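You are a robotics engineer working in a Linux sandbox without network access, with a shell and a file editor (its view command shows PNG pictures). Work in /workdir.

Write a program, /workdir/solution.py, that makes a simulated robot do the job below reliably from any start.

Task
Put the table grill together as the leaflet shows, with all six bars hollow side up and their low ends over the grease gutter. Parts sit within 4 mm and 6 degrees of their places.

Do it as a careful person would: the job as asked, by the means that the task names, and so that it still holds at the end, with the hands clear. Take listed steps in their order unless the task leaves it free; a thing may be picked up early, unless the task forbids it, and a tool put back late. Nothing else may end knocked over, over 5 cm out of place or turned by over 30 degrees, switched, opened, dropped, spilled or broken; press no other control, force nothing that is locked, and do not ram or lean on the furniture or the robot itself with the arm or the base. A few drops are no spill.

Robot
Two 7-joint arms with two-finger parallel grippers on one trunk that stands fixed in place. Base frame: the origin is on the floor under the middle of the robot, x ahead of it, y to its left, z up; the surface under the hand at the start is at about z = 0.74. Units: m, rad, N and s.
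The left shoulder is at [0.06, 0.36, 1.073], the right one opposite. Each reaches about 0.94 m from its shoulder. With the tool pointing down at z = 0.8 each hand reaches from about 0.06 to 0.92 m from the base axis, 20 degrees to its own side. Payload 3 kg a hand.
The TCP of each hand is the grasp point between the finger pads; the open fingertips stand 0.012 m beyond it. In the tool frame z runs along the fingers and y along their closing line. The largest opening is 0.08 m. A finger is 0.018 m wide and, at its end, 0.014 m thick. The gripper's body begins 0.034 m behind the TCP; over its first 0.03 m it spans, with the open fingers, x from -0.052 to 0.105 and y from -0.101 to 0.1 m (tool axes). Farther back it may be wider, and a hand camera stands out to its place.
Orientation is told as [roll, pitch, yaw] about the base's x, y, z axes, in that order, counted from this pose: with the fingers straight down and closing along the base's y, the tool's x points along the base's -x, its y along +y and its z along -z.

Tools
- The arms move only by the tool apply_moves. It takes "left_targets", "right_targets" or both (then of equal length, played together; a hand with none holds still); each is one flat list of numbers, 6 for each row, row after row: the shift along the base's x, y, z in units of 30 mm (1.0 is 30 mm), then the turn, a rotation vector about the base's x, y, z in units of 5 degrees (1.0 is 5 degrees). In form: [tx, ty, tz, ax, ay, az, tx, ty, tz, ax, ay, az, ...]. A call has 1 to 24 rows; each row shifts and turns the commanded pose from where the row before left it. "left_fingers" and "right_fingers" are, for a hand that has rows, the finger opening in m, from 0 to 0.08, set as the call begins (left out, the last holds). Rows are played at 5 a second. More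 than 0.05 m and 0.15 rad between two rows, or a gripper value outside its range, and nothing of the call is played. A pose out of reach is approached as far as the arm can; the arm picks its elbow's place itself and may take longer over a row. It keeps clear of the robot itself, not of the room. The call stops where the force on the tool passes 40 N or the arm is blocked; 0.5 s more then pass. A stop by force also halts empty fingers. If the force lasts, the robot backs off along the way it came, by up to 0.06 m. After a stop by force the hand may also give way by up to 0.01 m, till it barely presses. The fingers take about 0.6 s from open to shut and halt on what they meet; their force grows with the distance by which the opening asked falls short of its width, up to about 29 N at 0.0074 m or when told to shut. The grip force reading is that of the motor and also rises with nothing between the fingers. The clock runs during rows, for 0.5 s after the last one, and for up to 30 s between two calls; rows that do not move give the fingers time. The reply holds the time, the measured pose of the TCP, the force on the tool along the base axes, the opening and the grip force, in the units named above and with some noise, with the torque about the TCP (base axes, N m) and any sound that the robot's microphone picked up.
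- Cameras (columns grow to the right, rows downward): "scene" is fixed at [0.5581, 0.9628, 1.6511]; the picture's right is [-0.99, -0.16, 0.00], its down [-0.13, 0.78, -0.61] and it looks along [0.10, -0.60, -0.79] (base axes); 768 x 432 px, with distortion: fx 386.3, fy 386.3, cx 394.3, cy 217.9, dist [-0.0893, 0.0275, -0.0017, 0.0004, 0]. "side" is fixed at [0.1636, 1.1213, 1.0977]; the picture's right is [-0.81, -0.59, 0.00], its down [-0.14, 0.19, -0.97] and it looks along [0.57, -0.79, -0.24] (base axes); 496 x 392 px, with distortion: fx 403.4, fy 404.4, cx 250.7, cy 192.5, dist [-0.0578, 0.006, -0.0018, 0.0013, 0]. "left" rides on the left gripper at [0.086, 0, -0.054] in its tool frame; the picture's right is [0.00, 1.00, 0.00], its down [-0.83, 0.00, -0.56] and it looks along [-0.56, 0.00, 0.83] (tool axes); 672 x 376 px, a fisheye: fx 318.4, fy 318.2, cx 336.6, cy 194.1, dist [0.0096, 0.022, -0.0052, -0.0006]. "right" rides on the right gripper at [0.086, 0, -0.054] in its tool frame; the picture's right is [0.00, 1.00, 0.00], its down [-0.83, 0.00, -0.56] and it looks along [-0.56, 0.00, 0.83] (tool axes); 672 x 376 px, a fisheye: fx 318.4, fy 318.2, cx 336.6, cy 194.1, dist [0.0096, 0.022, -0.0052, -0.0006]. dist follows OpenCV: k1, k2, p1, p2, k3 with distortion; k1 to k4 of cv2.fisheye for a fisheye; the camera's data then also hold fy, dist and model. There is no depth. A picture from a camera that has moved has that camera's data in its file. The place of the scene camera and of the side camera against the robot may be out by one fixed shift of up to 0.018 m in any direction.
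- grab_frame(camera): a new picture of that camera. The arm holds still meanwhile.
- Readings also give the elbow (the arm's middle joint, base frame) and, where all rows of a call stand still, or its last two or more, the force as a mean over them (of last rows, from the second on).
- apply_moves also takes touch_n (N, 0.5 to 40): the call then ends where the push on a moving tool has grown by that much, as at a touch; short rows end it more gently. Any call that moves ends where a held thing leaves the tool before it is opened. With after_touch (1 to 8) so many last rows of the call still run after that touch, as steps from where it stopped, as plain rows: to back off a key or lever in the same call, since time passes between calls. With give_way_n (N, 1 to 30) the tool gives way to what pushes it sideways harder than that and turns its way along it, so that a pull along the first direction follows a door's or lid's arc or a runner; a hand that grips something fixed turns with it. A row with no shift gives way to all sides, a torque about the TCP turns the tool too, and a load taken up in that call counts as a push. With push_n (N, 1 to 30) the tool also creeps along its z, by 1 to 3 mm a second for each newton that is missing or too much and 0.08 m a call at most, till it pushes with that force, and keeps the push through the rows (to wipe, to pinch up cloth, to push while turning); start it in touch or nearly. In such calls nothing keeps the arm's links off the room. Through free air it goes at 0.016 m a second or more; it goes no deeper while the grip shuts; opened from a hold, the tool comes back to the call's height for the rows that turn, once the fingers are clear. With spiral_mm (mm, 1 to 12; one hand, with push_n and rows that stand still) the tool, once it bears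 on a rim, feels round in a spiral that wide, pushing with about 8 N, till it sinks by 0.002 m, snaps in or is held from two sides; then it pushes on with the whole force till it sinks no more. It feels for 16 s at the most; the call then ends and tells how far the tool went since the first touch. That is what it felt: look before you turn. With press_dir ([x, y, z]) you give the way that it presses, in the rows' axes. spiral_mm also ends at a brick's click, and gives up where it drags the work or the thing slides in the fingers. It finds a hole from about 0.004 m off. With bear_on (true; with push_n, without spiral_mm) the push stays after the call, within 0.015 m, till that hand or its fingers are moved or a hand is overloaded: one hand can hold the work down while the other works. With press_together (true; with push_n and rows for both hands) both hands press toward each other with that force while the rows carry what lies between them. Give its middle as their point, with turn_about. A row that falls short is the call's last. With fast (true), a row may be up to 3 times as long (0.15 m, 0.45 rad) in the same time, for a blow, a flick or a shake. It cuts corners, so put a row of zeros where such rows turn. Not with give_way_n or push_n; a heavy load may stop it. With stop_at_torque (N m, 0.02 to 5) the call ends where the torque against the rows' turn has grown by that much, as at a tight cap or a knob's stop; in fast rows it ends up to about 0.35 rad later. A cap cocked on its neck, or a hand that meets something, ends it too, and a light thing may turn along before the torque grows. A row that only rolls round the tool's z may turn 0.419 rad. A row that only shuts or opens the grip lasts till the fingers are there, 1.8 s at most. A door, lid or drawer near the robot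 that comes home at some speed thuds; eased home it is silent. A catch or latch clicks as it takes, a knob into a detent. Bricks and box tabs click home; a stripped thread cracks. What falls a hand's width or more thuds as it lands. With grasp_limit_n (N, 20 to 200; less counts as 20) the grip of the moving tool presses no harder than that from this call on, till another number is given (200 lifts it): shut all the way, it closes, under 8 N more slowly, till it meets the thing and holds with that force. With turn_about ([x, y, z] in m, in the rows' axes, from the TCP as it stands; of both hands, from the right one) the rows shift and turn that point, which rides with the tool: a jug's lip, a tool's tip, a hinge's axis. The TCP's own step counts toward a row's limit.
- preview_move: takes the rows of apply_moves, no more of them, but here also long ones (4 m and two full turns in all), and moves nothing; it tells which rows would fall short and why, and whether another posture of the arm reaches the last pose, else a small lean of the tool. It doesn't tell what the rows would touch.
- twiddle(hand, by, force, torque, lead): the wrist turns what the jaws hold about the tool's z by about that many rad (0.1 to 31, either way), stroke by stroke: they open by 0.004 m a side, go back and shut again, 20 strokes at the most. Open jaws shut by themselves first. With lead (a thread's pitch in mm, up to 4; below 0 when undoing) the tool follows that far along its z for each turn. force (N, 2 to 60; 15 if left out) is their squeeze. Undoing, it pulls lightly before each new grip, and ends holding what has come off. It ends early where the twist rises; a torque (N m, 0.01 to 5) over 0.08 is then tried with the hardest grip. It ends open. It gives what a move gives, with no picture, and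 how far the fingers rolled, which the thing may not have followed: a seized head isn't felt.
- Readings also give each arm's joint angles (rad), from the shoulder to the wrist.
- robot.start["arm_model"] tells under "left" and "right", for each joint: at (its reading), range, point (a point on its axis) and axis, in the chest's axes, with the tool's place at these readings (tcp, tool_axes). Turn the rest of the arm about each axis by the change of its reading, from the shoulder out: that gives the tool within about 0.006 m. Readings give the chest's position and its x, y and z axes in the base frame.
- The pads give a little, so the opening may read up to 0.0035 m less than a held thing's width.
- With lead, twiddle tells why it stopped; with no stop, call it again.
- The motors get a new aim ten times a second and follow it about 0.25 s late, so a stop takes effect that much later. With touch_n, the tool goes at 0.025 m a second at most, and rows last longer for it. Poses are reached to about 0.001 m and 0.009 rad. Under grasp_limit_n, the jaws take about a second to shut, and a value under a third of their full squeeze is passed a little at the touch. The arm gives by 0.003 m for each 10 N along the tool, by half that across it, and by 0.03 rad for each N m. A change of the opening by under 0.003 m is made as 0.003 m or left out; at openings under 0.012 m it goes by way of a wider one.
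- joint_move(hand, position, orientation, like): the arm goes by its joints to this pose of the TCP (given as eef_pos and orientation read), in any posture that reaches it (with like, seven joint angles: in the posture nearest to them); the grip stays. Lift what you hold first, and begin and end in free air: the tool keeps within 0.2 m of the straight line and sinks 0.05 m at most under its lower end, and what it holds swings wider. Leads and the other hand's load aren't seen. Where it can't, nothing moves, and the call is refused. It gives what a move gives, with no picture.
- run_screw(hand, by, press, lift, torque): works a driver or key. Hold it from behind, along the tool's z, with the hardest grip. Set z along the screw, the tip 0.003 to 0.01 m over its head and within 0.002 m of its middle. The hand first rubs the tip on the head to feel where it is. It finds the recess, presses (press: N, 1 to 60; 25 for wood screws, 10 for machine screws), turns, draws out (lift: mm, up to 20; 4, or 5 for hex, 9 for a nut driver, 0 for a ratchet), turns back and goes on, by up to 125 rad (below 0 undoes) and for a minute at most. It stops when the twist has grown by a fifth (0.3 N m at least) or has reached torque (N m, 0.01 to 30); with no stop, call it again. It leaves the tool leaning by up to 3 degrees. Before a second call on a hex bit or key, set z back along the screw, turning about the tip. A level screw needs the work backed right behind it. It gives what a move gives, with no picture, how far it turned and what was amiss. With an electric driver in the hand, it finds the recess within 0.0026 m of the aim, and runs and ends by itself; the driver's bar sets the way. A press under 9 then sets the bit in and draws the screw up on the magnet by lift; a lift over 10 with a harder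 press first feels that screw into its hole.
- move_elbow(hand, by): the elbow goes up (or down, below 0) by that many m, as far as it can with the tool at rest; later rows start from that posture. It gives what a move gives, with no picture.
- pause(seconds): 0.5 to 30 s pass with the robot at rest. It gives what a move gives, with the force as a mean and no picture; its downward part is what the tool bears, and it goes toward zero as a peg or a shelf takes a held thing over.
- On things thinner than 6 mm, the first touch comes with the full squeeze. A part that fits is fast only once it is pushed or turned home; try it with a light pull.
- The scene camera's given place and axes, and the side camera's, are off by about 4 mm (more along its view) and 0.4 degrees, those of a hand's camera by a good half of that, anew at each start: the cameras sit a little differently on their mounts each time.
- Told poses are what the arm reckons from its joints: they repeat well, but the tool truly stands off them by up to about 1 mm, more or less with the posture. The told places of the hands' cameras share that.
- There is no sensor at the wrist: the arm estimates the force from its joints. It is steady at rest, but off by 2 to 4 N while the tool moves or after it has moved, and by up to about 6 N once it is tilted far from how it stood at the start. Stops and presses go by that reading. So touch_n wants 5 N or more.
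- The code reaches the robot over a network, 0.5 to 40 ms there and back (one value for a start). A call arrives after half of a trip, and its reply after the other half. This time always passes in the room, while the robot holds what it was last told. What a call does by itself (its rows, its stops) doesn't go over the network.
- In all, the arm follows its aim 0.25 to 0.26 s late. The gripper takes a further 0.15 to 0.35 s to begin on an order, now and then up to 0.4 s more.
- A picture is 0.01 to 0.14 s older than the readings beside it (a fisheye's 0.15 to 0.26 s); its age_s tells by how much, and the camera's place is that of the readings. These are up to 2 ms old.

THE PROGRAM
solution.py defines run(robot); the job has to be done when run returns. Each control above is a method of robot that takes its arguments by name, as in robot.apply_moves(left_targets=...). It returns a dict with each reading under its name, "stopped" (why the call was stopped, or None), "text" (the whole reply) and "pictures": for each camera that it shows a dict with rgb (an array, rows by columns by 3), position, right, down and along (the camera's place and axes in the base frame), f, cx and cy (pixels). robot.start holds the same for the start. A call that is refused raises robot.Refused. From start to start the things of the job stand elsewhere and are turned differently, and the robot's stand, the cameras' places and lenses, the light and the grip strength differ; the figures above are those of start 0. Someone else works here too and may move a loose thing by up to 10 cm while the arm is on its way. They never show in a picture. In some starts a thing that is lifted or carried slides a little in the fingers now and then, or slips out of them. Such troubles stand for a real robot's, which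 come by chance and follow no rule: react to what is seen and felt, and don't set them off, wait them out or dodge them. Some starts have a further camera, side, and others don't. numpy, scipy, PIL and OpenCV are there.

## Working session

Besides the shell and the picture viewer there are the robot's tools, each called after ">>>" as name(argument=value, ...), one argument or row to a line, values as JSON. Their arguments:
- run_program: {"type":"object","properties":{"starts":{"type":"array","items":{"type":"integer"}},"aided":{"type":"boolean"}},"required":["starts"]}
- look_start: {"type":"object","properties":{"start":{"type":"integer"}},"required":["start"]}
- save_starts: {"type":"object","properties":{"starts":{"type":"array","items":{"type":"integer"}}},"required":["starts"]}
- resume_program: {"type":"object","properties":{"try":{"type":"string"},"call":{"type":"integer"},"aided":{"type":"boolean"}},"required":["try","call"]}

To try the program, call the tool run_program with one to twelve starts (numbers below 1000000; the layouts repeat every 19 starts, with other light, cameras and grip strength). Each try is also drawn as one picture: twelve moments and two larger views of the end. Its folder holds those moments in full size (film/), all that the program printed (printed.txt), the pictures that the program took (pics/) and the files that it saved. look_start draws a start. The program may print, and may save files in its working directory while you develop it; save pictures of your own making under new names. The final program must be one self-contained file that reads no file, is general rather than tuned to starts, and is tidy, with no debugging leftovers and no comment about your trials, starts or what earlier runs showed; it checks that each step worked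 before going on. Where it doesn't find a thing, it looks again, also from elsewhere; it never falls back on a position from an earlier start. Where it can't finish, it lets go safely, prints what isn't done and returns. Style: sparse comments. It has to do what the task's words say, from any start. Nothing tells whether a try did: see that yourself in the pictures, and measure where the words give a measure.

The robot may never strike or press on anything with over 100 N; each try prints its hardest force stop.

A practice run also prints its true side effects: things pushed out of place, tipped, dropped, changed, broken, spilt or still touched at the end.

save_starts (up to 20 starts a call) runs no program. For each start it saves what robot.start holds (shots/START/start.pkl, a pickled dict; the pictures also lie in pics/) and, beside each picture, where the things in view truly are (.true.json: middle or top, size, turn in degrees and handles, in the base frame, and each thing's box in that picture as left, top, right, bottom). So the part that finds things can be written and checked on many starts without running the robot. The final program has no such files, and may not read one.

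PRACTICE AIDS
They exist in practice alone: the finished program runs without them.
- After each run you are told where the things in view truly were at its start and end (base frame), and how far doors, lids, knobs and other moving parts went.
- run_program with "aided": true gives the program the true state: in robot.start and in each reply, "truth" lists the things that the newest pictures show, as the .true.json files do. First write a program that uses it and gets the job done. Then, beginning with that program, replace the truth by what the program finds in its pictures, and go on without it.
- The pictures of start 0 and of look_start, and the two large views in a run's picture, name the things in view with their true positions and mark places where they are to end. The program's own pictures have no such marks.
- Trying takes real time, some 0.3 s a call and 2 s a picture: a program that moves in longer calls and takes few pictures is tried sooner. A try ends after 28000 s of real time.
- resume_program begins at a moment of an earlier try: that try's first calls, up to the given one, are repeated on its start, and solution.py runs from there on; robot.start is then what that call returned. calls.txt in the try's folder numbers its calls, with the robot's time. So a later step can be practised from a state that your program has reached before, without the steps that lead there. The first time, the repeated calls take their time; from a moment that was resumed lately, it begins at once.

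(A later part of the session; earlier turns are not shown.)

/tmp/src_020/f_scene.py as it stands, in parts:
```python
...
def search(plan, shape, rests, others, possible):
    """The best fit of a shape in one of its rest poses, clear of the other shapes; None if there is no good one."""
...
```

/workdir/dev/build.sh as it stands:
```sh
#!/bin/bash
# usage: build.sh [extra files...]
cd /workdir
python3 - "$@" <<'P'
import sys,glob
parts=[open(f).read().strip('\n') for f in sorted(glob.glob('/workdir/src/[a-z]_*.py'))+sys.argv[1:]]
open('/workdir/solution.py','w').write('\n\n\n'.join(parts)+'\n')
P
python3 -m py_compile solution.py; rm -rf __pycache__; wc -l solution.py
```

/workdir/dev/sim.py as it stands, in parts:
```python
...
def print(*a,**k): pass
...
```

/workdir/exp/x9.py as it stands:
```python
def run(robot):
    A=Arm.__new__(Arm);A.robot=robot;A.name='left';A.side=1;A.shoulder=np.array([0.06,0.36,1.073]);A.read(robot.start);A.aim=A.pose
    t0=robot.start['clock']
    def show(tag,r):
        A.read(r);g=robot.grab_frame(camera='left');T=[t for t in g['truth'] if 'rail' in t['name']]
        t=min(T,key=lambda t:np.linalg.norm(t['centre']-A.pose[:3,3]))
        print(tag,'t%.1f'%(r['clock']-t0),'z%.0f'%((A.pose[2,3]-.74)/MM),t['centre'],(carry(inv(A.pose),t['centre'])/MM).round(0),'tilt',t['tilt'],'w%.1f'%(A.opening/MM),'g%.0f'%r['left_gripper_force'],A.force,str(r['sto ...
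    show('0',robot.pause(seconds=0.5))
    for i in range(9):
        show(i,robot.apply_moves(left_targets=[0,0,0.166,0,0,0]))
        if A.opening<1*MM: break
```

```bash
cd /workdir; cat > dev/grips.py <<'E'
import sys,glob,re
rows={}
for d in sorted(sum([glob.glob('runs/%s*'%a) for a in sys.argv[1:]],[])):
    cur=None
    for l in open(d+'/trace.txt'):
        m=re.match(r'pick (\w+) ([a-z ]+) \[(.*?)\] \[(.*?)\]',l)
        if m:
            g=[float(x) for x in m[3].split()];r=[abs(float(x)) for x in m[4].split()]
            tilt=round(min(abs(180-max(r)),90)/10)*10 if r[2]<3 and r[0]<100 else round(r[2]/1.57/10)*10
            cur=[d[-3:],abs(round(g[0])),tilt,[],''];rows.setdefault(m[2],[]).append(cur)
        elif cur and 'truth held' in l:
            t=re.search(r'tilt (\d+)',l);cur[3].append(t[1] if t else '?')
        elif cur and ('left the tool' in l or 'askew' in l): cur[4]='LOST'
for k,v in rows.items():
    if k=='bar': v=[c for c in v if c[1]>20 or c[4] or any(t not in '?45' for t in c[3])]
    print(k,'; '.join('%s x%d/%d t%s%s'%(c[0],c[1],c[2],max(c[3] or ['-']),c[4]) for c in sorted(v,key=lambda c:c[1]) if k!='rail' or c[1]))
E
python3 dev/grips.py 020 022 023
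```

```text
gutter 101 x0/0 t?; 100 x36/0 t?; 100 x36/0 t?; 101 x36/0 t?; 102 x36/0 t?; 102 x36/0 t?; 104 x36/0 t?LOST; 104 x36/0 t-; 105 x36/0 t?; 110 x36/0 t3; 112 x36/0 t0; 113 x36/0 t1; 113 x36/0 t1; 114 x36/0 t1; 115 x36/0 t0; 116 x36/0 t1; 117 x36/0 t0; 106 x38/10 t1; 111 x38/10 t1; 112 x38/10 t1; 103 x58/10 t?; 105 x108/0 t?; 115 x108/0 t1
coal pan 101 x22/10 t?; 102 x22/10 t?; 103 x22/10 t?; 104 x22/10 t-LOST; 104 x22/10 t?; 105 x22/10 t?; 106 x22/10 t0; 108 x22/10 t1; 109 x22/10 t1; 110 x22/10 t-LOST; 110 x22/10 t1; 111 x22/10 t1; 112 x22/10 t1; 113 x22/10 t1; 114 x22/10 t1; 115 x22/10 t0; 116 x22/10 t0; 117 x22/10 t2; 100 x50/10 t?; 107 x50/10 t1
rail 102 x10/10 t?; 100 x12/0 t?; 116 x12/0 t0; 117 x26/10 t0; 101 x60/0 t?; 102 x60/0 t?; 106 x60/0 t2; 109 x60/0 t34LOST; 114 x60/0 t1; 107 x62/10 t-LOST; 108 x62/10 t-LOST; 111 x74/10 t1
bar 102 x22/10 t?; 100 x24/0 t?; 100 x24/0 t?; 100 x24/0 t?; 100 x24/0 t?; 100 x24/0 t?; 100 x24/0 t?; 101 x24/0 t?; 101 x24/0 t?; 101 x24/0 t?; 101 x24/0 t?; 101 x24/0 t?; 101 x24/0 t?; 102 x24/0 t?; 102 x24/0 t?; 103 x24/0 t?; 103 x24/0 t?; 103 x24/0 t?; 103 x24/0 t?; 103 x24/0 t?; 106 x24/0 t4; 106 x24/0 t3; 106 x24/0 t4; 110 x24/0 t4; 110 x24/0 t7; 111 x24/0 t4; 111 x24/0 t4; 111 x24/0 t4; 111 x24/0 t4; 112 x24/0 t4; 112 x24/0 t3; 112 x24/0 t4; 112 x24/0 t4; 112 x24/0 t1; 113 x24/0 t4; 113 x24/0 t5; 113 x24/0 t4; 113 x24/0 t4; 113 x24/0 t4; 113 x24/0 t4; 114 x24/0 t4; 114 x24/0 t4; 115 x24/0 t4; 115 x24/0 t4; 116 x24/0 t4; 102 x26/10 t?; 103 x26/10 t?; 105 x26/10 t?; 106 x26/10 t4; 110 x26/10 t4; 110 x26/10 t4; 111 x26/10 t4; 114 x26/10 t4; 115 x26/10 t4; 116 x26/10 t4; 116 x26/10 t4; 117 x26/10 t4; 117 x26/10 t4; 102 x28/20 t?; 105 x28/20 t?; 110 x28/20 t7; 111 x28/20 t4; 114 x28/20 t-; 114 x28/20 t-; 112 x36/0 t4; 114 x36/0 t4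; 105 x38/10 t?; 105 x38/10 t?; 105 x38/10 t?; 105 x38/10 t?; 106 x38/10 t4; 114 x38/10 t4; 116 x38/10 t4; 116 x38/10 t4; 102 x40/20 t?; 106 x40/20 t4; 114 x40/20 t25; 115 x40/20 t4; 116 x40/20 t4; 115 x42/30 t4; 117 x42/30 t4; 117 x42/30 t4; 117 x42/30 t4; 110 x76/20 t4; 115 x78/30 t4
```

```bash
cd /workdir; sed -i "s/'rail' in t/'pan' in t/; s/range(9)/range(12)/; s/0,0,0.166,0/0,0,0.4,0/" exp/x9.py; dev/build.sh exp/common.py exp/x9.py
```

```text
1421 solution.py
```

>>> resume_program(
  try="023_start110",
  call=34,
  aided=true,
)

```text
start 110: the program ran to its end; ended at 93 s after 10 calls; force stops 0; side effects: none; picture: runs/026_start110/film.png
truly, at the start (base frame, m): table brazier middle [0.768, 0.149, 0.789], turned -179.0 degrees; coal pan middle [0.715, 0.683, 0.754], turned -110.0 degrees; grease gutter middle [0.665, 0.321, 0.75], turned -168.0 degrees; notched rail middle [0.666, 0.49, 0.771], turned 1.0 degrees; notched rail middle [0.667, 0.44, 0.771], turned 1.0 degrees; grill bar middle [0.731, -0.021, 0.769], turned -71.0 degrees; grill bar middle [0.744, -0.059, 0.769], turned -71.0 degrees; grill bar middle [0.757, -0.096, 0.769], turned -71.0 degrees; grill bar middle [0.77, -0.134, 0.769], turned -71.0 degrees; grill bar middle [0.783, -0.172, 0.769], turned -71.0 degrees; grill bar middle [0.796, -0.21, 0.769], turned -71.0 degrees; slotted block middle [0.667, 0.465, 0.752], turned -89.0 degrees; notched block middle [0.763, -0.115, 0.754], turned -71.0 degrees
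truly, at the end (base frame, m): table brazier middle [0.689, 0.163, 0.789], turned -179.0 degrees; coal pan middle [0.716, 0.683, 0.754], turned -111.0 degrees; grease gutter middle [0.665, 0.321, 0.75], turned -168.0 degrees; notched rail middle [0.666, 0.49, 0.771], turned 1.0 degrees; notched rail middle [0.667, 0.44, 0.771], turned 1.0 degrees; grill bar middle [0.731, -0.021, 0.769], turned -71.0 degrees; grill bar middle [0.744, -0.059, 0.769], turned -71.0 degrees; grill bar middle [0.757, -0.096, 0.769], turned -71.0 degrees; grill bar middle [0.77, -0.134, 0.769], turned -71.0 degrees; grill bar middle [0.783, -0.172, 0.769], turned -71.0 degrees; grill bar middle [0.796, -0.21, 0.769], turned -71.0 degrees; slotted block middle [0.667, 0.465, 0.752], turned -89.0 degrees
0 t1.0 z65 [0.715, 0.683, 0.794] [-24. -53.   7.] tilt 0 w2.8 g36 [ 0.7  0.6 -2.4] None
0 t1.8 z77 [0.715, 0.682, 0.805] [-24. -53.   8.] tilt 0 w2.8 g36 [ 0.7  0.8 -4.9] None
1 t2.6 z89 [0.715, 0.683, 0.817] [-24. -53.   7.] tilt 0 w2.8 g36 [ 0.2  0.5 -3.1] None
2 t3.4 z101 [0.715, 0.682, 0.829] [-23. -54.   8.] tilt 0 w2.8 g36 [-0.1  0.3 -3.5] None
3 t4.2 z113 [0.716, 0.683, 0.754] [-39. -54.  94.] tilt 0 w0.0 g27 [ 0.2  1.  -0.6] stopped in row 1 (le
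```

```bash
cd /workdir && wc -l src/*.py && cat dev/build.sh && cat src/a_base.py src/b_shapes.py src/c_parts.py
```

```text
   58 src/a_base.py
   89 src/b_shapes.py
  126 src/c_parts.py
  261 src/d_vision.py
  122 src/e_arm.py
  175 src/f_scene.py
  217 src/g_plan.py
  117 src/h_lookout.py
  205 src/i_job.py
 1370 total
#!/bin/bash
# usage: build.sh [extra files...]
cd /workdir
python3 - "$@" <<'P'
import sys,glob
parts=[open(f).read().strip('\n') for f in sorted(glob.glob('/workdir/src/[a-z]_*.py'))+sys.argv[1:]]
open('/workdir/solution.py','w').write('\n\n\n'.join(parts)+'\n')
P
python3 -m py_compile solution.py; rm -rf __pycache__; wc -l solution.py
import functools
import itertools

import cv2
import numpy as np
from scipy.ndimage import gaussian_filter1d
from scipy.optimize import linear_sum_assignment
from scipy.spatial.transform import Rotation

MM = 0.001
DEG = np.pi / 180
TABLE_Z = 0.74
UP = np.array([0.0, 0.0, 1.0])
DOWNWARD = np.diag([-1.0, 1.0, -1.0, 1.0])


def shift(x=0.0, y=0.0, z=0.0):
    T = np.eye(4)
    T[:3, 3] = x, y, z
    return T


def turn(x=0.0, y=0.0, z=0.0):
    T = np.eye(4)
    T[:3, :3] = Rotation.from_rotvec([x, y, z]).as_matrix()
    return T


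def from_vector(v):
    return shift(*v[:3]) @ turn(*v[3:])


def to_vector(T):
    return np.r_[T[:3, 3], Rotation.from_matrix(T[:3, :3]).as_rotvec()]


def inv(T):
    return np.linalg.inv(T)


def carry(T, points):
    if T.ndim > 2:
        return points @ T[..., :3, :3].swapaxes(-1, -2) + T[..., None, :3, 3]
    return np.asarray(points) @ T[:3, :3].T + T[:3, 3]


def yaw_of(T):
    return np.arctan2(T[1, 0], T[0, 0])


def wrap(angle):
    return (angle + np.pi) % (2 * np.pi) - np.pi


def unit(v):
    return v / np.maximum(np.linalg.norm(v, axis=-1, keepdims=True), 1e-12)


def box_cloud(half, spacing):
    """Points on a box's surface."""
    axes = [np.linspace(-h, h, int(np.ceil(2 * h / spacing)) + 1) for h in half]
    grid = np.stack(np.meshgrid(*axes), -1).reshape(-1, 3)
    return grid[(np.abs(grid) > half - 1e-9).any(1)]


class Shape:
    """Solid boxes, and samples of edges: point, direction, both faces' normals, and whether the picture gets
    brighter (1) or darker (-1) outwards, on the shape's outline and within it."""

    def __init__(self, boxes, edges=()):
        self.boxes, self.edges = boxes, np.reshape(edges, (-1, 14))
        self.frames = np.array([inv(frame) for frame, _ in boxes])
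        self.halves = np.array([half for _, half in boxes])
        self.points, self.tangents, self.n1, self.n2, self.shades = np.split(self.edges, [3, 6, 9, 12], axis=1)

    def cloud(self):
        return np.vstack([carry(frame, box_cloud(half, 3.5 * MM)) for frame, half in self.boxes])

    def in_boxes(self, points):
        return carry(self.frames, points)

    def contains(self, points):
        return (np.abs(self.in_boxes(points)) < self.halves[:, None]).all(2).any(0)

    def cuts(self, eye, points, near=0.0, far=1.0, margin=0.0):
        """Which rays from the eye meet the shape between these fractions of the way to the points."""
        start = self.in_boxes(eye[None])
        ray = self.in_boxes(points) - start
        ray[np.abs(ray) < 1e-12] = 1e-12
        half = self.halves[:, None] + margin
        a, b = (-half - start) / ray, (half - start) / ray
        return (np.maximum(np.minimum(a, b).max(2), near) < np.minimum(np.maximum(a, b).min(2), far)).any(0)


def joined(items):
    """One shape from (shape, pose) pairs."""
    edges = [np.c_[carry(T, s.points), np.hstack([v @ T[:3, :3].T for v in (s.tangents, s.n1, s.n2)]), s.shades]
             for s, T in items]
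    return Shape([(T @ frame, half) for s, T in items for frame, half in s.boxes], np.vstack(edges))


class Sketch:
    """Builds a shape from measures in mm."""

    def __init__(self):
        self.boxes, self.lines = [], []

    def solid(self, lo, hi, frame=np.eye(4)):
        lo, hi = np.array(lo) * MM, np.array(hi) * MM
        self.boxes.append((frame @ shift(*(lo + hi) / 2), np.abs(hi - lo) / 2))

    def prism(self, outline, axis, lo, hi):
        """Edges of an anticlockwise outline that is drawn out along an axis."""
        u, v, w = np.eye(3)[[i for i in range(3) if i != axis] + [axis]]
        corners = [a * u + b * v for a, b in outline]
        sides = [unit(b - a) for a, b in zip(corners, corners[1:] + corners[:1])]
        normals = [s @ v * u - s @ u * v for s in sides]
        for i, a in enumerate(corners):
            b = corners[(i + 1) % len(corners)]
            self.lines += [(a + lo * w, b + lo * w, normals[i], -w, 0), (a + hi * w, b + hi * w, normals[i], w, 0)]
            if sides[i] @ normals[i - 1] < -0.5:
                self.lines.append((a + lo * w, a + hi * w, normals[i - 1], normals[i], 0))

    def block(self, lo, hi):
        lo, hi = np.minimum(lo, hi), np.maximum(lo, hi)
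        self.solid(lo, hi)
        self.prism([(lo[0], lo[1]), (hi[0], lo[1]), (hi[0], hi[1]), (lo[0], hi[1])], 2, lo[2], hi[2])

    def ring(self, length, width, z, level, inward, shade=0, corner=0.0):
        """The edges between a level face, which looks up (1) or down (-1), and four walls with rounded corners."""
        corners = np.array([(-length, -width, z), (length, -width, z), (length, width, z), (-length, width, z)])
        for a, b in zip(corners, np.roll(corners, -1, 0)):
            along = unit(b - a)
            self.lines.append((a + corner * along, b - corner * along, level * UP, inward * np.cross(UP, along), shade))

    def shape(self, spacing=4.0, dark=False):
        rows = []
        for a, b, n1, n2, shade in self.lines:
            length = np.linalg.norm(b - a)
            count = int(np.clip(length / spacing, 2, 36)) if length > 4.5 else 0
            rows += [np.r_[(a + (b - a) * s / length) * MM, (b - a) / length, n1, n2, dark, shade]
                     for s in np.linspace(2.2, length - 2.2, count)]
        s = Shape(self.boxes, rows)
        probes = (s.n1 + s.n2, s.n1 - 0.3 * s.n2, s.n2 - 0.3 * s.n1)
        front, *sides = (s.contains(s.points + 0.4 * MM * probe) for probe in probes)
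        return Shape(self.boxes, s.edges[~front & (sides[0] == sides[1])])
def brazier_shape(length=118.0, width=83.0, wall=4.0, foot=21.0, floor=24.0, front=62.0, rear=80.0, top=98.0,
                  slot_y=60.0, slot=4.0, front_seat=74.0, rear_seat=82.0, hook_x=75.0, hook_w=7.0,
                  hook_z=58.0, hook_y=119.0, lip=67.0):
    """x along the rails, y from the hooks to the rear wall, z up from the table."""
    s = Sketch()
    inner = length - wall
    s.solid((-length, -width, foot), (length, width, floor))
    s.block((-inner, -width, foot), (inner, wall - width, front))
    s.block((-inner, width - wall, foot), (inner, width, rear))
    steps = [(-width, top), (-slot_y - slot, front_seat), (-slot_y + slot, top),
             (slot_y - slot, rear_seat), (slot_y + slot, top), (width, top)]
    spans = [(a, b, z) for (a, z), (b, _) in zip(steps, steps[1:])]
    outline = [(-width, foot), (width, foot)] + [p for a, b, z in spans[::-1] for p in ((b, z), (a, z))]
    s.ring(inner, width - wall, floor, 1, 1)
    for side in (-1, 1):
        lo, hi = sorted((side * inner, side * length))
        s.prism(outline, 0, lo, hi)
        for a, b, z in spans:
            s.solid((lo, a, foot), (hi, b, z))
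        x = side * hook_x
        s.block((x - hook_w, 3 - hook_y, hook_z - 4), (x + hook_w, -width, hook_z))
        s.block((x - hook_w, -hook_y, hook_z - 4), (x + hook_w, 3 - hook_y, lip))
        s.solid((side * 138, -45, 52), (side * 154, 45, 68))
        for y in (-62, 62):
            s.solid((side * 90, y - 8, 0), (side * 106, y + 8, foot))
    return s.shape(dark=True)


def tray_shape(length, width, height, corner, wall=2.2, floor=5.5):
    """The floor is given as high as the rounding at the walls' foot makes it look."""
    s = Sketch()
    s.solid((-length, -width, 0), (length, width, floor))
    for side in (-1, 1):
        s.solid((-length, side * width, 0), (length, side * (width - wall), height))
        s.solid((side * length, -width, 0), (side * (length - wall), width, height))
    s.ring(length, width, 0, -1, -1, 0, corner)
    s.ring(length, width, height, 1, -1, 0, corner)
    s.ring(length - wall, width - wall, height, 1, 1, -1, corner - wall)
    s.ring(length - 4.1, width - 4.1, floor, 1, 1, 1, corner - 4.1)
    return s.shape(1.6)


def rail_shape(length=128.0, half=3.0, top=42.0, depth=9.0, ear=12.0, body=113.0, foot=109.0):
    s = Sketch()
    notches = [p for x in np.arange(90, -91, -36) for p in ((x + depth, top), (x, top - depth), (x - depth, top))]
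    end = [(foot, 0), (body, 7), (body, ear), (length, ear), (length, top)]
    s.prism(end + notches + [(-x, z) for x, z in end[::-1]], 1, -half, half)
    s.solid((-foot, -half, 0), (foot, half, ear))
    s.solid((-length, -half, ear), (length, half, top - depth))
    for x in np.arange(-108, 109, 36):
        s.solid((x - 9, -half, top - depth), (x + 9, half, top))
    return s.shape(3.0)


def bar_shape(length=95.0, edge=12.0, rim=3.3):
    """x along the bar, z up from the keel of the V."""
    s = Sketch()
    s.prism([(0, 0), (edge, edge), (edge, edge + rim), (0, rim), (-edge, edge + rim), (-edge, edge)], 0, -length, length)
    leg, sheet = edge * 2 ** 0.5, rim / 2 ** 0.5
    s.solid((-length, 0, 0), (length, leg, sheet), turn(x=45 * DEG))
    s.solid((-length, 0, 0), (length, sheet, leg), turn(x=45 * DEG))
    for side in (-1, 1):
        s.solid((-length, side * (edge - 0.3), edge), (length, side * edge, edge + rim))
    return s.shape(2.5, dark=True)


def rail_stand_shape():
    s = Sketch()
    s.block((-95, -50, 0), (95, 50, 10))
    for x, y, side in itertools.product((-75, 75), (-25, 25), (-1, 1)):
        s.block((x - 12, y + side * 3.5, 10), (x + 12, y + side * 15.5, 24))
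    return s.shape()


def bar_stand_shape():
    s = Sketch()
    s.solid((-70, -120, 0), (70, 120, 8))
    for x in (-60, 60):
        s.solid((x - 6, -120, 8), (x + 6, 120, 20))
        for y in range(-120, 121, 40):
            s.solid((x - 6, max(y - 12, -120), 20), (x + 6, min(y + 12, 120), 28))
    return Shape(s.boxes)


def hand_shape(opening):
    s = Sketch()
    gap = opening / 2 / MM
    for side in (-1, 1):
        s.solid((-9, side * gap, -6), (9, side * (gap + 14), 11))
        s.solid((-9, side * (gap + 8), -14), (9, side * (gap + 19), -6))
        s.solid((-10, side * (gap + 12), -24), (10, side * (gap + 24), -14))
        s.solid((-11, side * (gap + 4), -34), (11, side * (gap + 27), -24))
    s.solid((-28, -101, -130), (28, 101, -34))
    return Shape(s.boxes)


def fingertip_edges(opening):
    """Points and directions, in the tool frame, of the fingertips' edges that the hand's camera sees."""
    lines = [((9, 2, 8.85), (9, 7.7, 8.85)), ((9, 9.2, -4.7), (9, 9.2, 7.3)), ((9, 14.1, -4.7), (9, 14.1, 7.3)),
             ((9, 3, -6.2), (9, 7.7, -6.2)), ((-8.4, 2, -6.2), (-8.4, 7.2, -6.2)), ((-6.4, 8.2, -6.2), (7, 8.2, -6.2))]
    one = np.array(lines) * MM + (0, opening / 2, 0)
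    ends = np.vstack([one, one * (1, -1, 1)])
    points = np.linspace(ends[:, 0], ends[:, 1], 8, axis=1).reshape(-1, 3)
    return points, np.repeat(unit(ends[:, 1] - ends[:, 0]), 8, axis=0)


BRAZIER = brazier_shape()
PAN = tray_shape(101.7, 54.7, 26.9, 6.0)
GUTTER = tray_shape(109.7, 13.7, 18.8, 4.1)
RAIL = rail_shape()
BAR = bar_shape()
RAIL_STAND = rail_stand_shape()
BAR_STAND = bar_stand_shape()
RAIL_SEATS = [shift(0, y, 0.010) for y in (-0.025, 0.025)]
BAR_SEATS = [shift(0, y, 0.021) for y in np.linspace(-0.1, 0.1, 6)]
RAIL_SET = joined([(RAIL_STAND, np.eye(4))] + [(RAIL, seat) for seat in RAIL_SEATS])
BAR_SET = joined([(BAR_STAND, np.eye(4))] + [(BAR, seat) for seat in BAR_SEATS])

# The places in the brazier's frame, as the leaflet shows them.
PAN_PLACE = shift(0, 0, 0.024)
RAIL_PLACES = [shift(0, 0.060, 0.070), shift(0, -0.060, 0.062)]
GUTTER_PLACE = shift(0, -0.0995, 0.058)
BAR_PLACES = [shift(x, -0.012, 0.0984) @ turn(x=np.arctan2(8, 120)) @ turn(z=90 * DEG)
              for x in np.linspace(-0.09, 0.09, 6)]
```

```bash
cd /workdir && cat src/e_arm.py src/f_scene.py
```

```text
class Trouble(Exception):
    """A step did not work out, and can be tried again."""


class Stuck(Exception):
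    """There is no way to go on."""


CAMERA = np.array([0.086, 0, -0.054])
SIGHT = np.array([-np.sin(27 * DEG), 0, np.cos(27 * DEG)])


class Arm:
    SPAN = 0.708
    TWIST = 150 * DEG
    CLEAR_Z = TABLE_Z + 0.18

    def __init__(self, robot, name):
        self.robot, self.name = robot, name
        self.side = 1 if name == "left" else -1
        self.shoulder = np.array(robot.start["chest position"]) + robot.start["arm_model"][name]["point"][1]
        self.home = shift(0.42, self.side * 0.56, 1.06) @ DOWNWARD
        self.read(robot.start)
        self.aim = self.pose
        picture = robot.start["pictures"][name]
        axes = Rotation.from_matrix(np.array([picture["right"], picture["down"], picture["along"]]).T)
        self.mount = inv(self.pose) @ from_vector(np.r_[picture["position"], axes.as_rotvec()])

    def read(self, reply):
        self.pose = shift(*reply[self.name + "_eef_pos"])
        self.pose[:3, :3] = Rotation.from_euler("xyz", reply[self.name + "_orientation"]).as_matrix() @ DOWNWARD[:3, :3]
        self.opening = reply[self.name + "_gripper_width"]
        self.force = np.array(reply[self.name + "_contact_force"])

    def look(self):
        return View(self.robot.grab_frame(camera=self.name)["pictures"][self.name], self.pose, self.opening, self.mount)

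    def slack(self, poses):
        """How much nearer than the arm's full stretch these tool poses are."""
        axis = poses[..., :3, 2]
        back = self.shoulder - poses[..., :3, 3] + 0.2069 * axis
        along = (back * axis).sum(-1)
        aside = np.linalg.norm(back - along[..., None] * axis, axis=-1)
        return self.SPAN - np.hypot(along, aside - 0.088)

    def heading(self, poses):
        """The tool's yaw, unwound to the wrist's range, and its distance from that range's middle."""
        out = poses[..., :2, 3] - self.shoulder[:2]
        middle = np.arctan2(out[..., 1], out[..., 0]) - self.side * 45 * DEG
        twist = wrap(np.arctan2(-poses[..., 1, 0] - poses[..., 0, 1], poses[..., 1, 1] - poses[..., 0, 0]) - middle)
        return middle + twist, np.abs(twist)

    def reaches(self, pose, stretch=0.0):
        return self.slack(pose) > -stretch and self.heading(pose)[1] < self.TWIST + 20 * stretch

    def drawn_in(self, pose):
        """The pose, moved towards the shoulder as far as it takes to reach it."""
        inward = unit(self.shoulder[:2] - pose[:2, 3])
        while self.slack(pose) < -0.004:
            pose = shift(*0.004 * inward) @ pose
        return pose

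    def between(self, a, b, step):
        ends = []
        for pose in (a, b):
            yaw = self.heading(pose)[0]
            ends.append(np.r_[pose[:3, 3], yaw, to_vector(turn(z=-yaw) @ pose @ DOWNWARD)[3:]])
        change = ends[1] - ends[0]
        count = int(max(np.linalg.norm(change[:3]) / step, np.linalg.norm(change[3:]) / min(3 * step, 0.12))) + 1
        return [shift(*v[:3]) @ turn(z=v[3]) @ turn(*v[4:]) @ DOWNWARD for v in np.linspace(*ends, count + 1)[1:]]

    def play(self, poses, opening=None, touch=None):
        """Runs through the poses and comes to rest. Tells whether nothing stopped the arm."""
        rows, last = [], self.aim
        for pose in poses:
            move, spin = pose[:3, 3] - last[:3, 3], to_vector(pose @ inv(last))[3:]
            count = int(max(np.linalg.norm(move) / 0.048, np.linalg.norm(spin) / 0.14)) + 1
            rows += [np.r_[move / 0.03, spin / (5 * DEG)] / count] * count
            last = pose
        rows += [np.zeros(6)] * 2
        options = {} if touch is None else {"touch_n": touch}
        if opening is not None:
            options[self.name + "_fingers"] = float(opening)
        for i in range(0, len(rows), 24):
            reply = self.robot.apply_moves(**{self.name + "_targets": np.ravel(rows[i:i + 24]).tolist()}, **options)
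            self.read(reply)
            if reply["stopped"]:
                self.aim = self.pose
                return False
        miss = to_vector(inv(last) @ self.pose)
        self.aim = last @ from_vector(miss * (0.3 if np.abs(miss[:3]).max() < 3 * MM else 1.0))
        return True

    def slide(self, pose, opening=None, touch=None, step=0.01):
        return self.play(self.between(self.aim, pose, step), opening, touch)

    def fingers(self, opening):
        self.play([self.aim] * 2, opening)

    def travel(self, pose, opening=None):
        """Goes to a pose by way of the free air over the table's things."""
        corners = [self.aim] + [shift(z=max(self.CLEAR_Z - T[2, 3], 0)) @ T for T in (self.aim, pose)]
        path = self.between(*corners[:2], 0.02) + self.between(*corners[1:], 0.04)
        if not self.play([self.drawn_in(T) for T in path], opening):
            raise Trouble(f"the {self.name} arm was stopped on its way")
        if pose[2, 3] < self.CLEAR_Z and not self.feel_to(pose):
            raise Trouble(f"the {self.name} hand met something")

    def feel_to(self, pose, within=2 * MM):
        """A guarded straight move. One stop may be noise in the force reading, so it tries twice."""
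        return any(self.slide(pose, touch=7.0) or np.linalg.norm((self.pose - pose)[:3, 3]) < within for _ in range(2))

    def overlook(self, point, tool, opening=None, distance=0.28):
        """Takes a picture of a point from above, with about the yaw of a given tool pose."""
        for tilt in (15, 5, -5, -15):
            pose = turn(z=self.heading(tool)[0]) @ turn(y=tilt * DEG) @ DOWNWARD
            pose = shift(*point - carry(pose, CAMERA + distance * SIGHT)) @ pose
            pose[2, 3] = max(pose[2, 3], self.CLEAR_Z)
            if self.slack(pose) > -0.02:
                break
        self.travel(pose, opening)
        return self.look()
def hand_cloud(opening, slim=False):
    """Points on the hand's underside, in the tool frame. Slim fingers stand for ones that go into a narrow gap."""
    def patch(xs, ys, z):
        return [(x, y, z) for x in xs for y in ys]

    gap = opening / 2 / MM
    points = []
    for z, across in ((12, [7] if slim else [1, 7, 13]), (-12, [12 if slim else 19]), (-22, [18 if slim else 24])):
        points += patch((-8, 0, 8), [side * (gap + y) for y in across for side in (-1, 1)], z)
    points += patch(np.linspace(-24, 24, 7), np.linspace(-100, 100, 27), -34)
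    points += patch((-32, 32), np.linspace(-104, 104, 14), -42) + patch((-24, 0, 24), (-106, 106), -44)
    points += patch((-54,), np.linspace(-30, 30, 9), -50)
    points += patch(np.linspace(70, 110, 6), np.linspace(-20, 20, 6), -42)
    return np.array(points) * MM


class Relief:
    """The height of a set of shapes over the ground plane of their frame."""

    CELL = 0.002

    def __init__(self, items, ground=0.0):
        points = np.vstack([carry(pose, shape.cloud) for shape, pose in items])
        self.low = points[:, :2].min(0) - 4 * self.CELL
        cells = np.round((points[:, :2] - self.low) / self.CELL).astype(int)
        heights = np.full(cells.max(0) + 5, ground, np.float32)
        np.maximum.at(heights, tuple(cells.T), points[:, 2])
        self.heights = cv2.dilate(heights, np.ones((3, 3)))

    def overlap(self, poses, cloud):
        """How far the cloud would have to rise from each pose to come clear."""
        points = carry(poses, cloud)
        cells = np.clip(((points[..., :2] - self.low) / self.CELL + 0.5).astype(int), 0, np.array(self.heights.shape) - 1)
        return (self.heights[cells[..., 0], cells[..., 1]] - points[..., 2]).max(-1)


TIPS = DOWNWARD @ shift(z=-0.012)


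class Kind:
    """A sort of part: the ways to hold it, and its places in the brazier's frame."""

    def __init__(self, name, shape, places, play, walls, tip, gap, width, drop, hover, ends=()):
        self.name, self.shape, self.places, self.play = name, shape, places, play
        self.gap, self.width, self.drop, self.hover = gap * MM, width * MM, drop * MM, hover * MM
        self.hand, self.slim_hand = hand_cloud(self.gap), hand_cloud(self.gap, slim=True)
        half, self.top = shape.points.max(0)[[0, 2]]
        self.rim = box_cloud(shape.points.max(0) * (1, 1, 0), 0.006) + self.top * UP
        own = Relief([(shape, np.eye(4))], -1.0)
        options = [(shift(x * MM, 0, tip * MM) @ turn(z=90 * DEG) @ TIPS, 3.0) for x in ends]
        for x, y, tilt in itertools.product(np.arange(-0.084, 0.085, 0.012), walls, range(-30, 31, 10)):
            grip = shift(x, y * MM, (tip + 0.1 * abs(tilt)) * MM) @ turn(y=tilt * DEG) @ TIPS
            if abs(x) < half - 0.02 and own.overlap(grip, self.hand[self.hand[:, 2] < -0.03]) < -3 * MM:
                end_unseen = half + x > 0.078
                options.append((grip, (x / 0.06) ** 2 + (tilt / 25) ** 2 + 1.0 * end_unseen))
        self.grips, self.costs = map(np.array, zip(*options))


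PAN_KIND = Kind("coal pan", PAN, [PAN_PLACE], spread(4, 4, 0.3, 0, 0, 2), (-53.5, 53.5),
                tip=13, gap=12, width=2.9, drop=5, hover=50)
RAIL_KIND = Kind("rail", RAIL, RAIL_PLACES, spread(1, 0.7, 0.3, 0.5, 0, 0.3), (0,),
                 tip=18, gap=18, width=6, drop=2, hover=42)
GUTTER_KIND = Kind("gutter", GUTTER, [GUTTER_PLACE], spread(4, 1.5, 0.3, 0, 0, 0.7), (-12.5, 12.5),
                   tip=7, gap=11, width=2.9, drop=4, hover=25, ends=(-108.5, 108.5))
BAR_KIND = Kind("bar", BAR, BAR_PLACES, spread(4, 0.3, 0.3, 0, 0, 0.1), (0,),
                tip=7.5, gap=27, width=23.5, drop=15, hover=25)
KINDS = [PAN_KIND, RAIL_KIND, GUTTER_KIND, BAR_KIND]
HALF_TURNS = np.array([np.eye(4), turn(z=np.pi)])


def facing(goal, pose):
    """The goal, turned round if that brings it nearer to the pose. Each part looks the same both ways."""
    return goal @ HALF_TURNS[int(goal[:3, 0] @ pose[:3, 0] < 0)]


def close(pose, goal, mm, degrees):
    miss = to_vector(inv(facing(goal, pose)) @ pose)
    return np.linalg.norm(miss[:3]) < mm * MM and np.linalg.norm(miss[3:]) < degrees * DEG


def on_table(front, points):
    inside = points[:, 0] - front[0] - front[1] * points[:, 1]
    return inside.min() > -0.12 and inside.max() < 0.52


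def search(plan, shape, rests, others, possible):
    """The best fit of a shape in one of its rest poses, clear of the other shapes; None if there is no good one."""
    taken = Relief(others, TABLE_Z) if others else None

    def allowed(pose):
        return possible(carry(pose, shape.points)) and not (taken and taken.overlap(pose, shape.points) > 0.01)

    fits = [Fit(shape, guess, plan.views, spread(4, 4, 0.5, 0, 0, 1.5), others)
            for rest in rests for guess in plan.candidates(shape, rest, 5, 2 * np.pi, allowed)]
    return max((fit for fit in fits if fit.support > 0.6 and fit.count > 40), key=lambda fit: fit.support, default=None)


class Thing:
    """Something that lies on the table, or in its seat on a carrier: a stand, the brazier or a hand."""

    def __init__(self, name, shape, seat, carrier=None, kind=None):
        self.name, self.shape, self.seat, self.carrier, self.kind = name, shape, seat, carrier, kind
        self.place, self.lost, self.corrections, self.failed_grips = None, False, 0, []

    @property
    def pose(self):
        return self.seat if self.carrier is None else self.carrier.pose @ self.seat

    @property
    def held(self):
        return isinstance(self.carrier, Arm)

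    def sits(self, mm, degrees):
        return self.place is not None and close(self.seat, self.kind.places[self.place], mm, degrees)

    def put(self, pose, carrier=None):
        self.seat, self.carrier = pose if carrier is None else inv(carrier.pose) @ pose, carrier


class Berth:
    """Where a part is to go: a seat on the table or on a carrier, which may be one of its kind's places."""

    def __init__(self, seat, carrier=None, place=None):
        self.seat, self.carrier, self.place = seat, carrier, place

    pose = Thing.pose


class Scene:
    """What is known of the things on the table."""

    def __init__(self, front, brazier, bars, rails, pan, gutter):
        self.front = front
        self.brazier = Thing("brazier", BRAZIER, brazier)
        self.stands = [Thing("rail stand", RAIL_STAND, rails), Thing("bar stand", BAR_STAND, bars)]
        self.parts = [Thing("coal pan", PAN, pan, None, PAN_KIND)]
        self.parts += [Thing("rail", RAIL, seat, self.stands[0], RAIL_KIND) for seat in RAIL_SEATS]
        self.parts += [Thing("gutter", GUTTER, gutter, None, GUTTER_KIND)]
        self.parts += [Thing("bar", BAR, seat, self.stands[1], BAR_KIND) for seat in BAR_SEATS]
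        self.things = [self.brazier] + self.stands + self.parts

    def todo(self, kind=None):
        return [part for part in self.parts if part.place is None and kind in (None, part.kind)]

    def astray(self):
        """The placed parts that are off and can still be got at."""
        placed = [part for part in self.parts if part.place is not None]
        return [part for part in placed if part.kind is placed[-1].kind and part.corrections < 5
                and not part.sits(2.0 + 0.4 * part.corrections, 3)]

    def free_places(self, kind):
        return sorted(set(range(len(kind.places))) - {part.place for part in self.parts if part.kind is kind})

    def riders(self, carrier):
        return [part for part in self.parts if part.carrier is carrier]

    def whole(self, thing):
        """The shape of a thing with all that it carries."""
        return joined([(thing.shape, np.eye(4))] + [(part.shape, part.seat) for part in self.riders(thing)])

    def blockers(self, *seen):
        return [(thing.shape, thing.pose) for thing in self.things if not (thing in seen or thing.lost or thing.held)]

    def neighbours(self, part):
        return sum(np.linalg.norm((other.pose - part.pose)[:3, 3]) < 0.045 for other in self.parts) - 1

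    def loose(self):
        """The things that stay behind when the brazier is moved."""
        return self.stands + [part for part in self.parts if part.carrier in [None] + self.stands]

    def relief(self, things):
        return Relief([(thing.shape, thing.pose) for thing in things], TABLE_Z)

    def inside_edge(self, points):
        return (points[..., 0] - self.front[0] - self.front[1] * points[..., 1]).min(-1)
```

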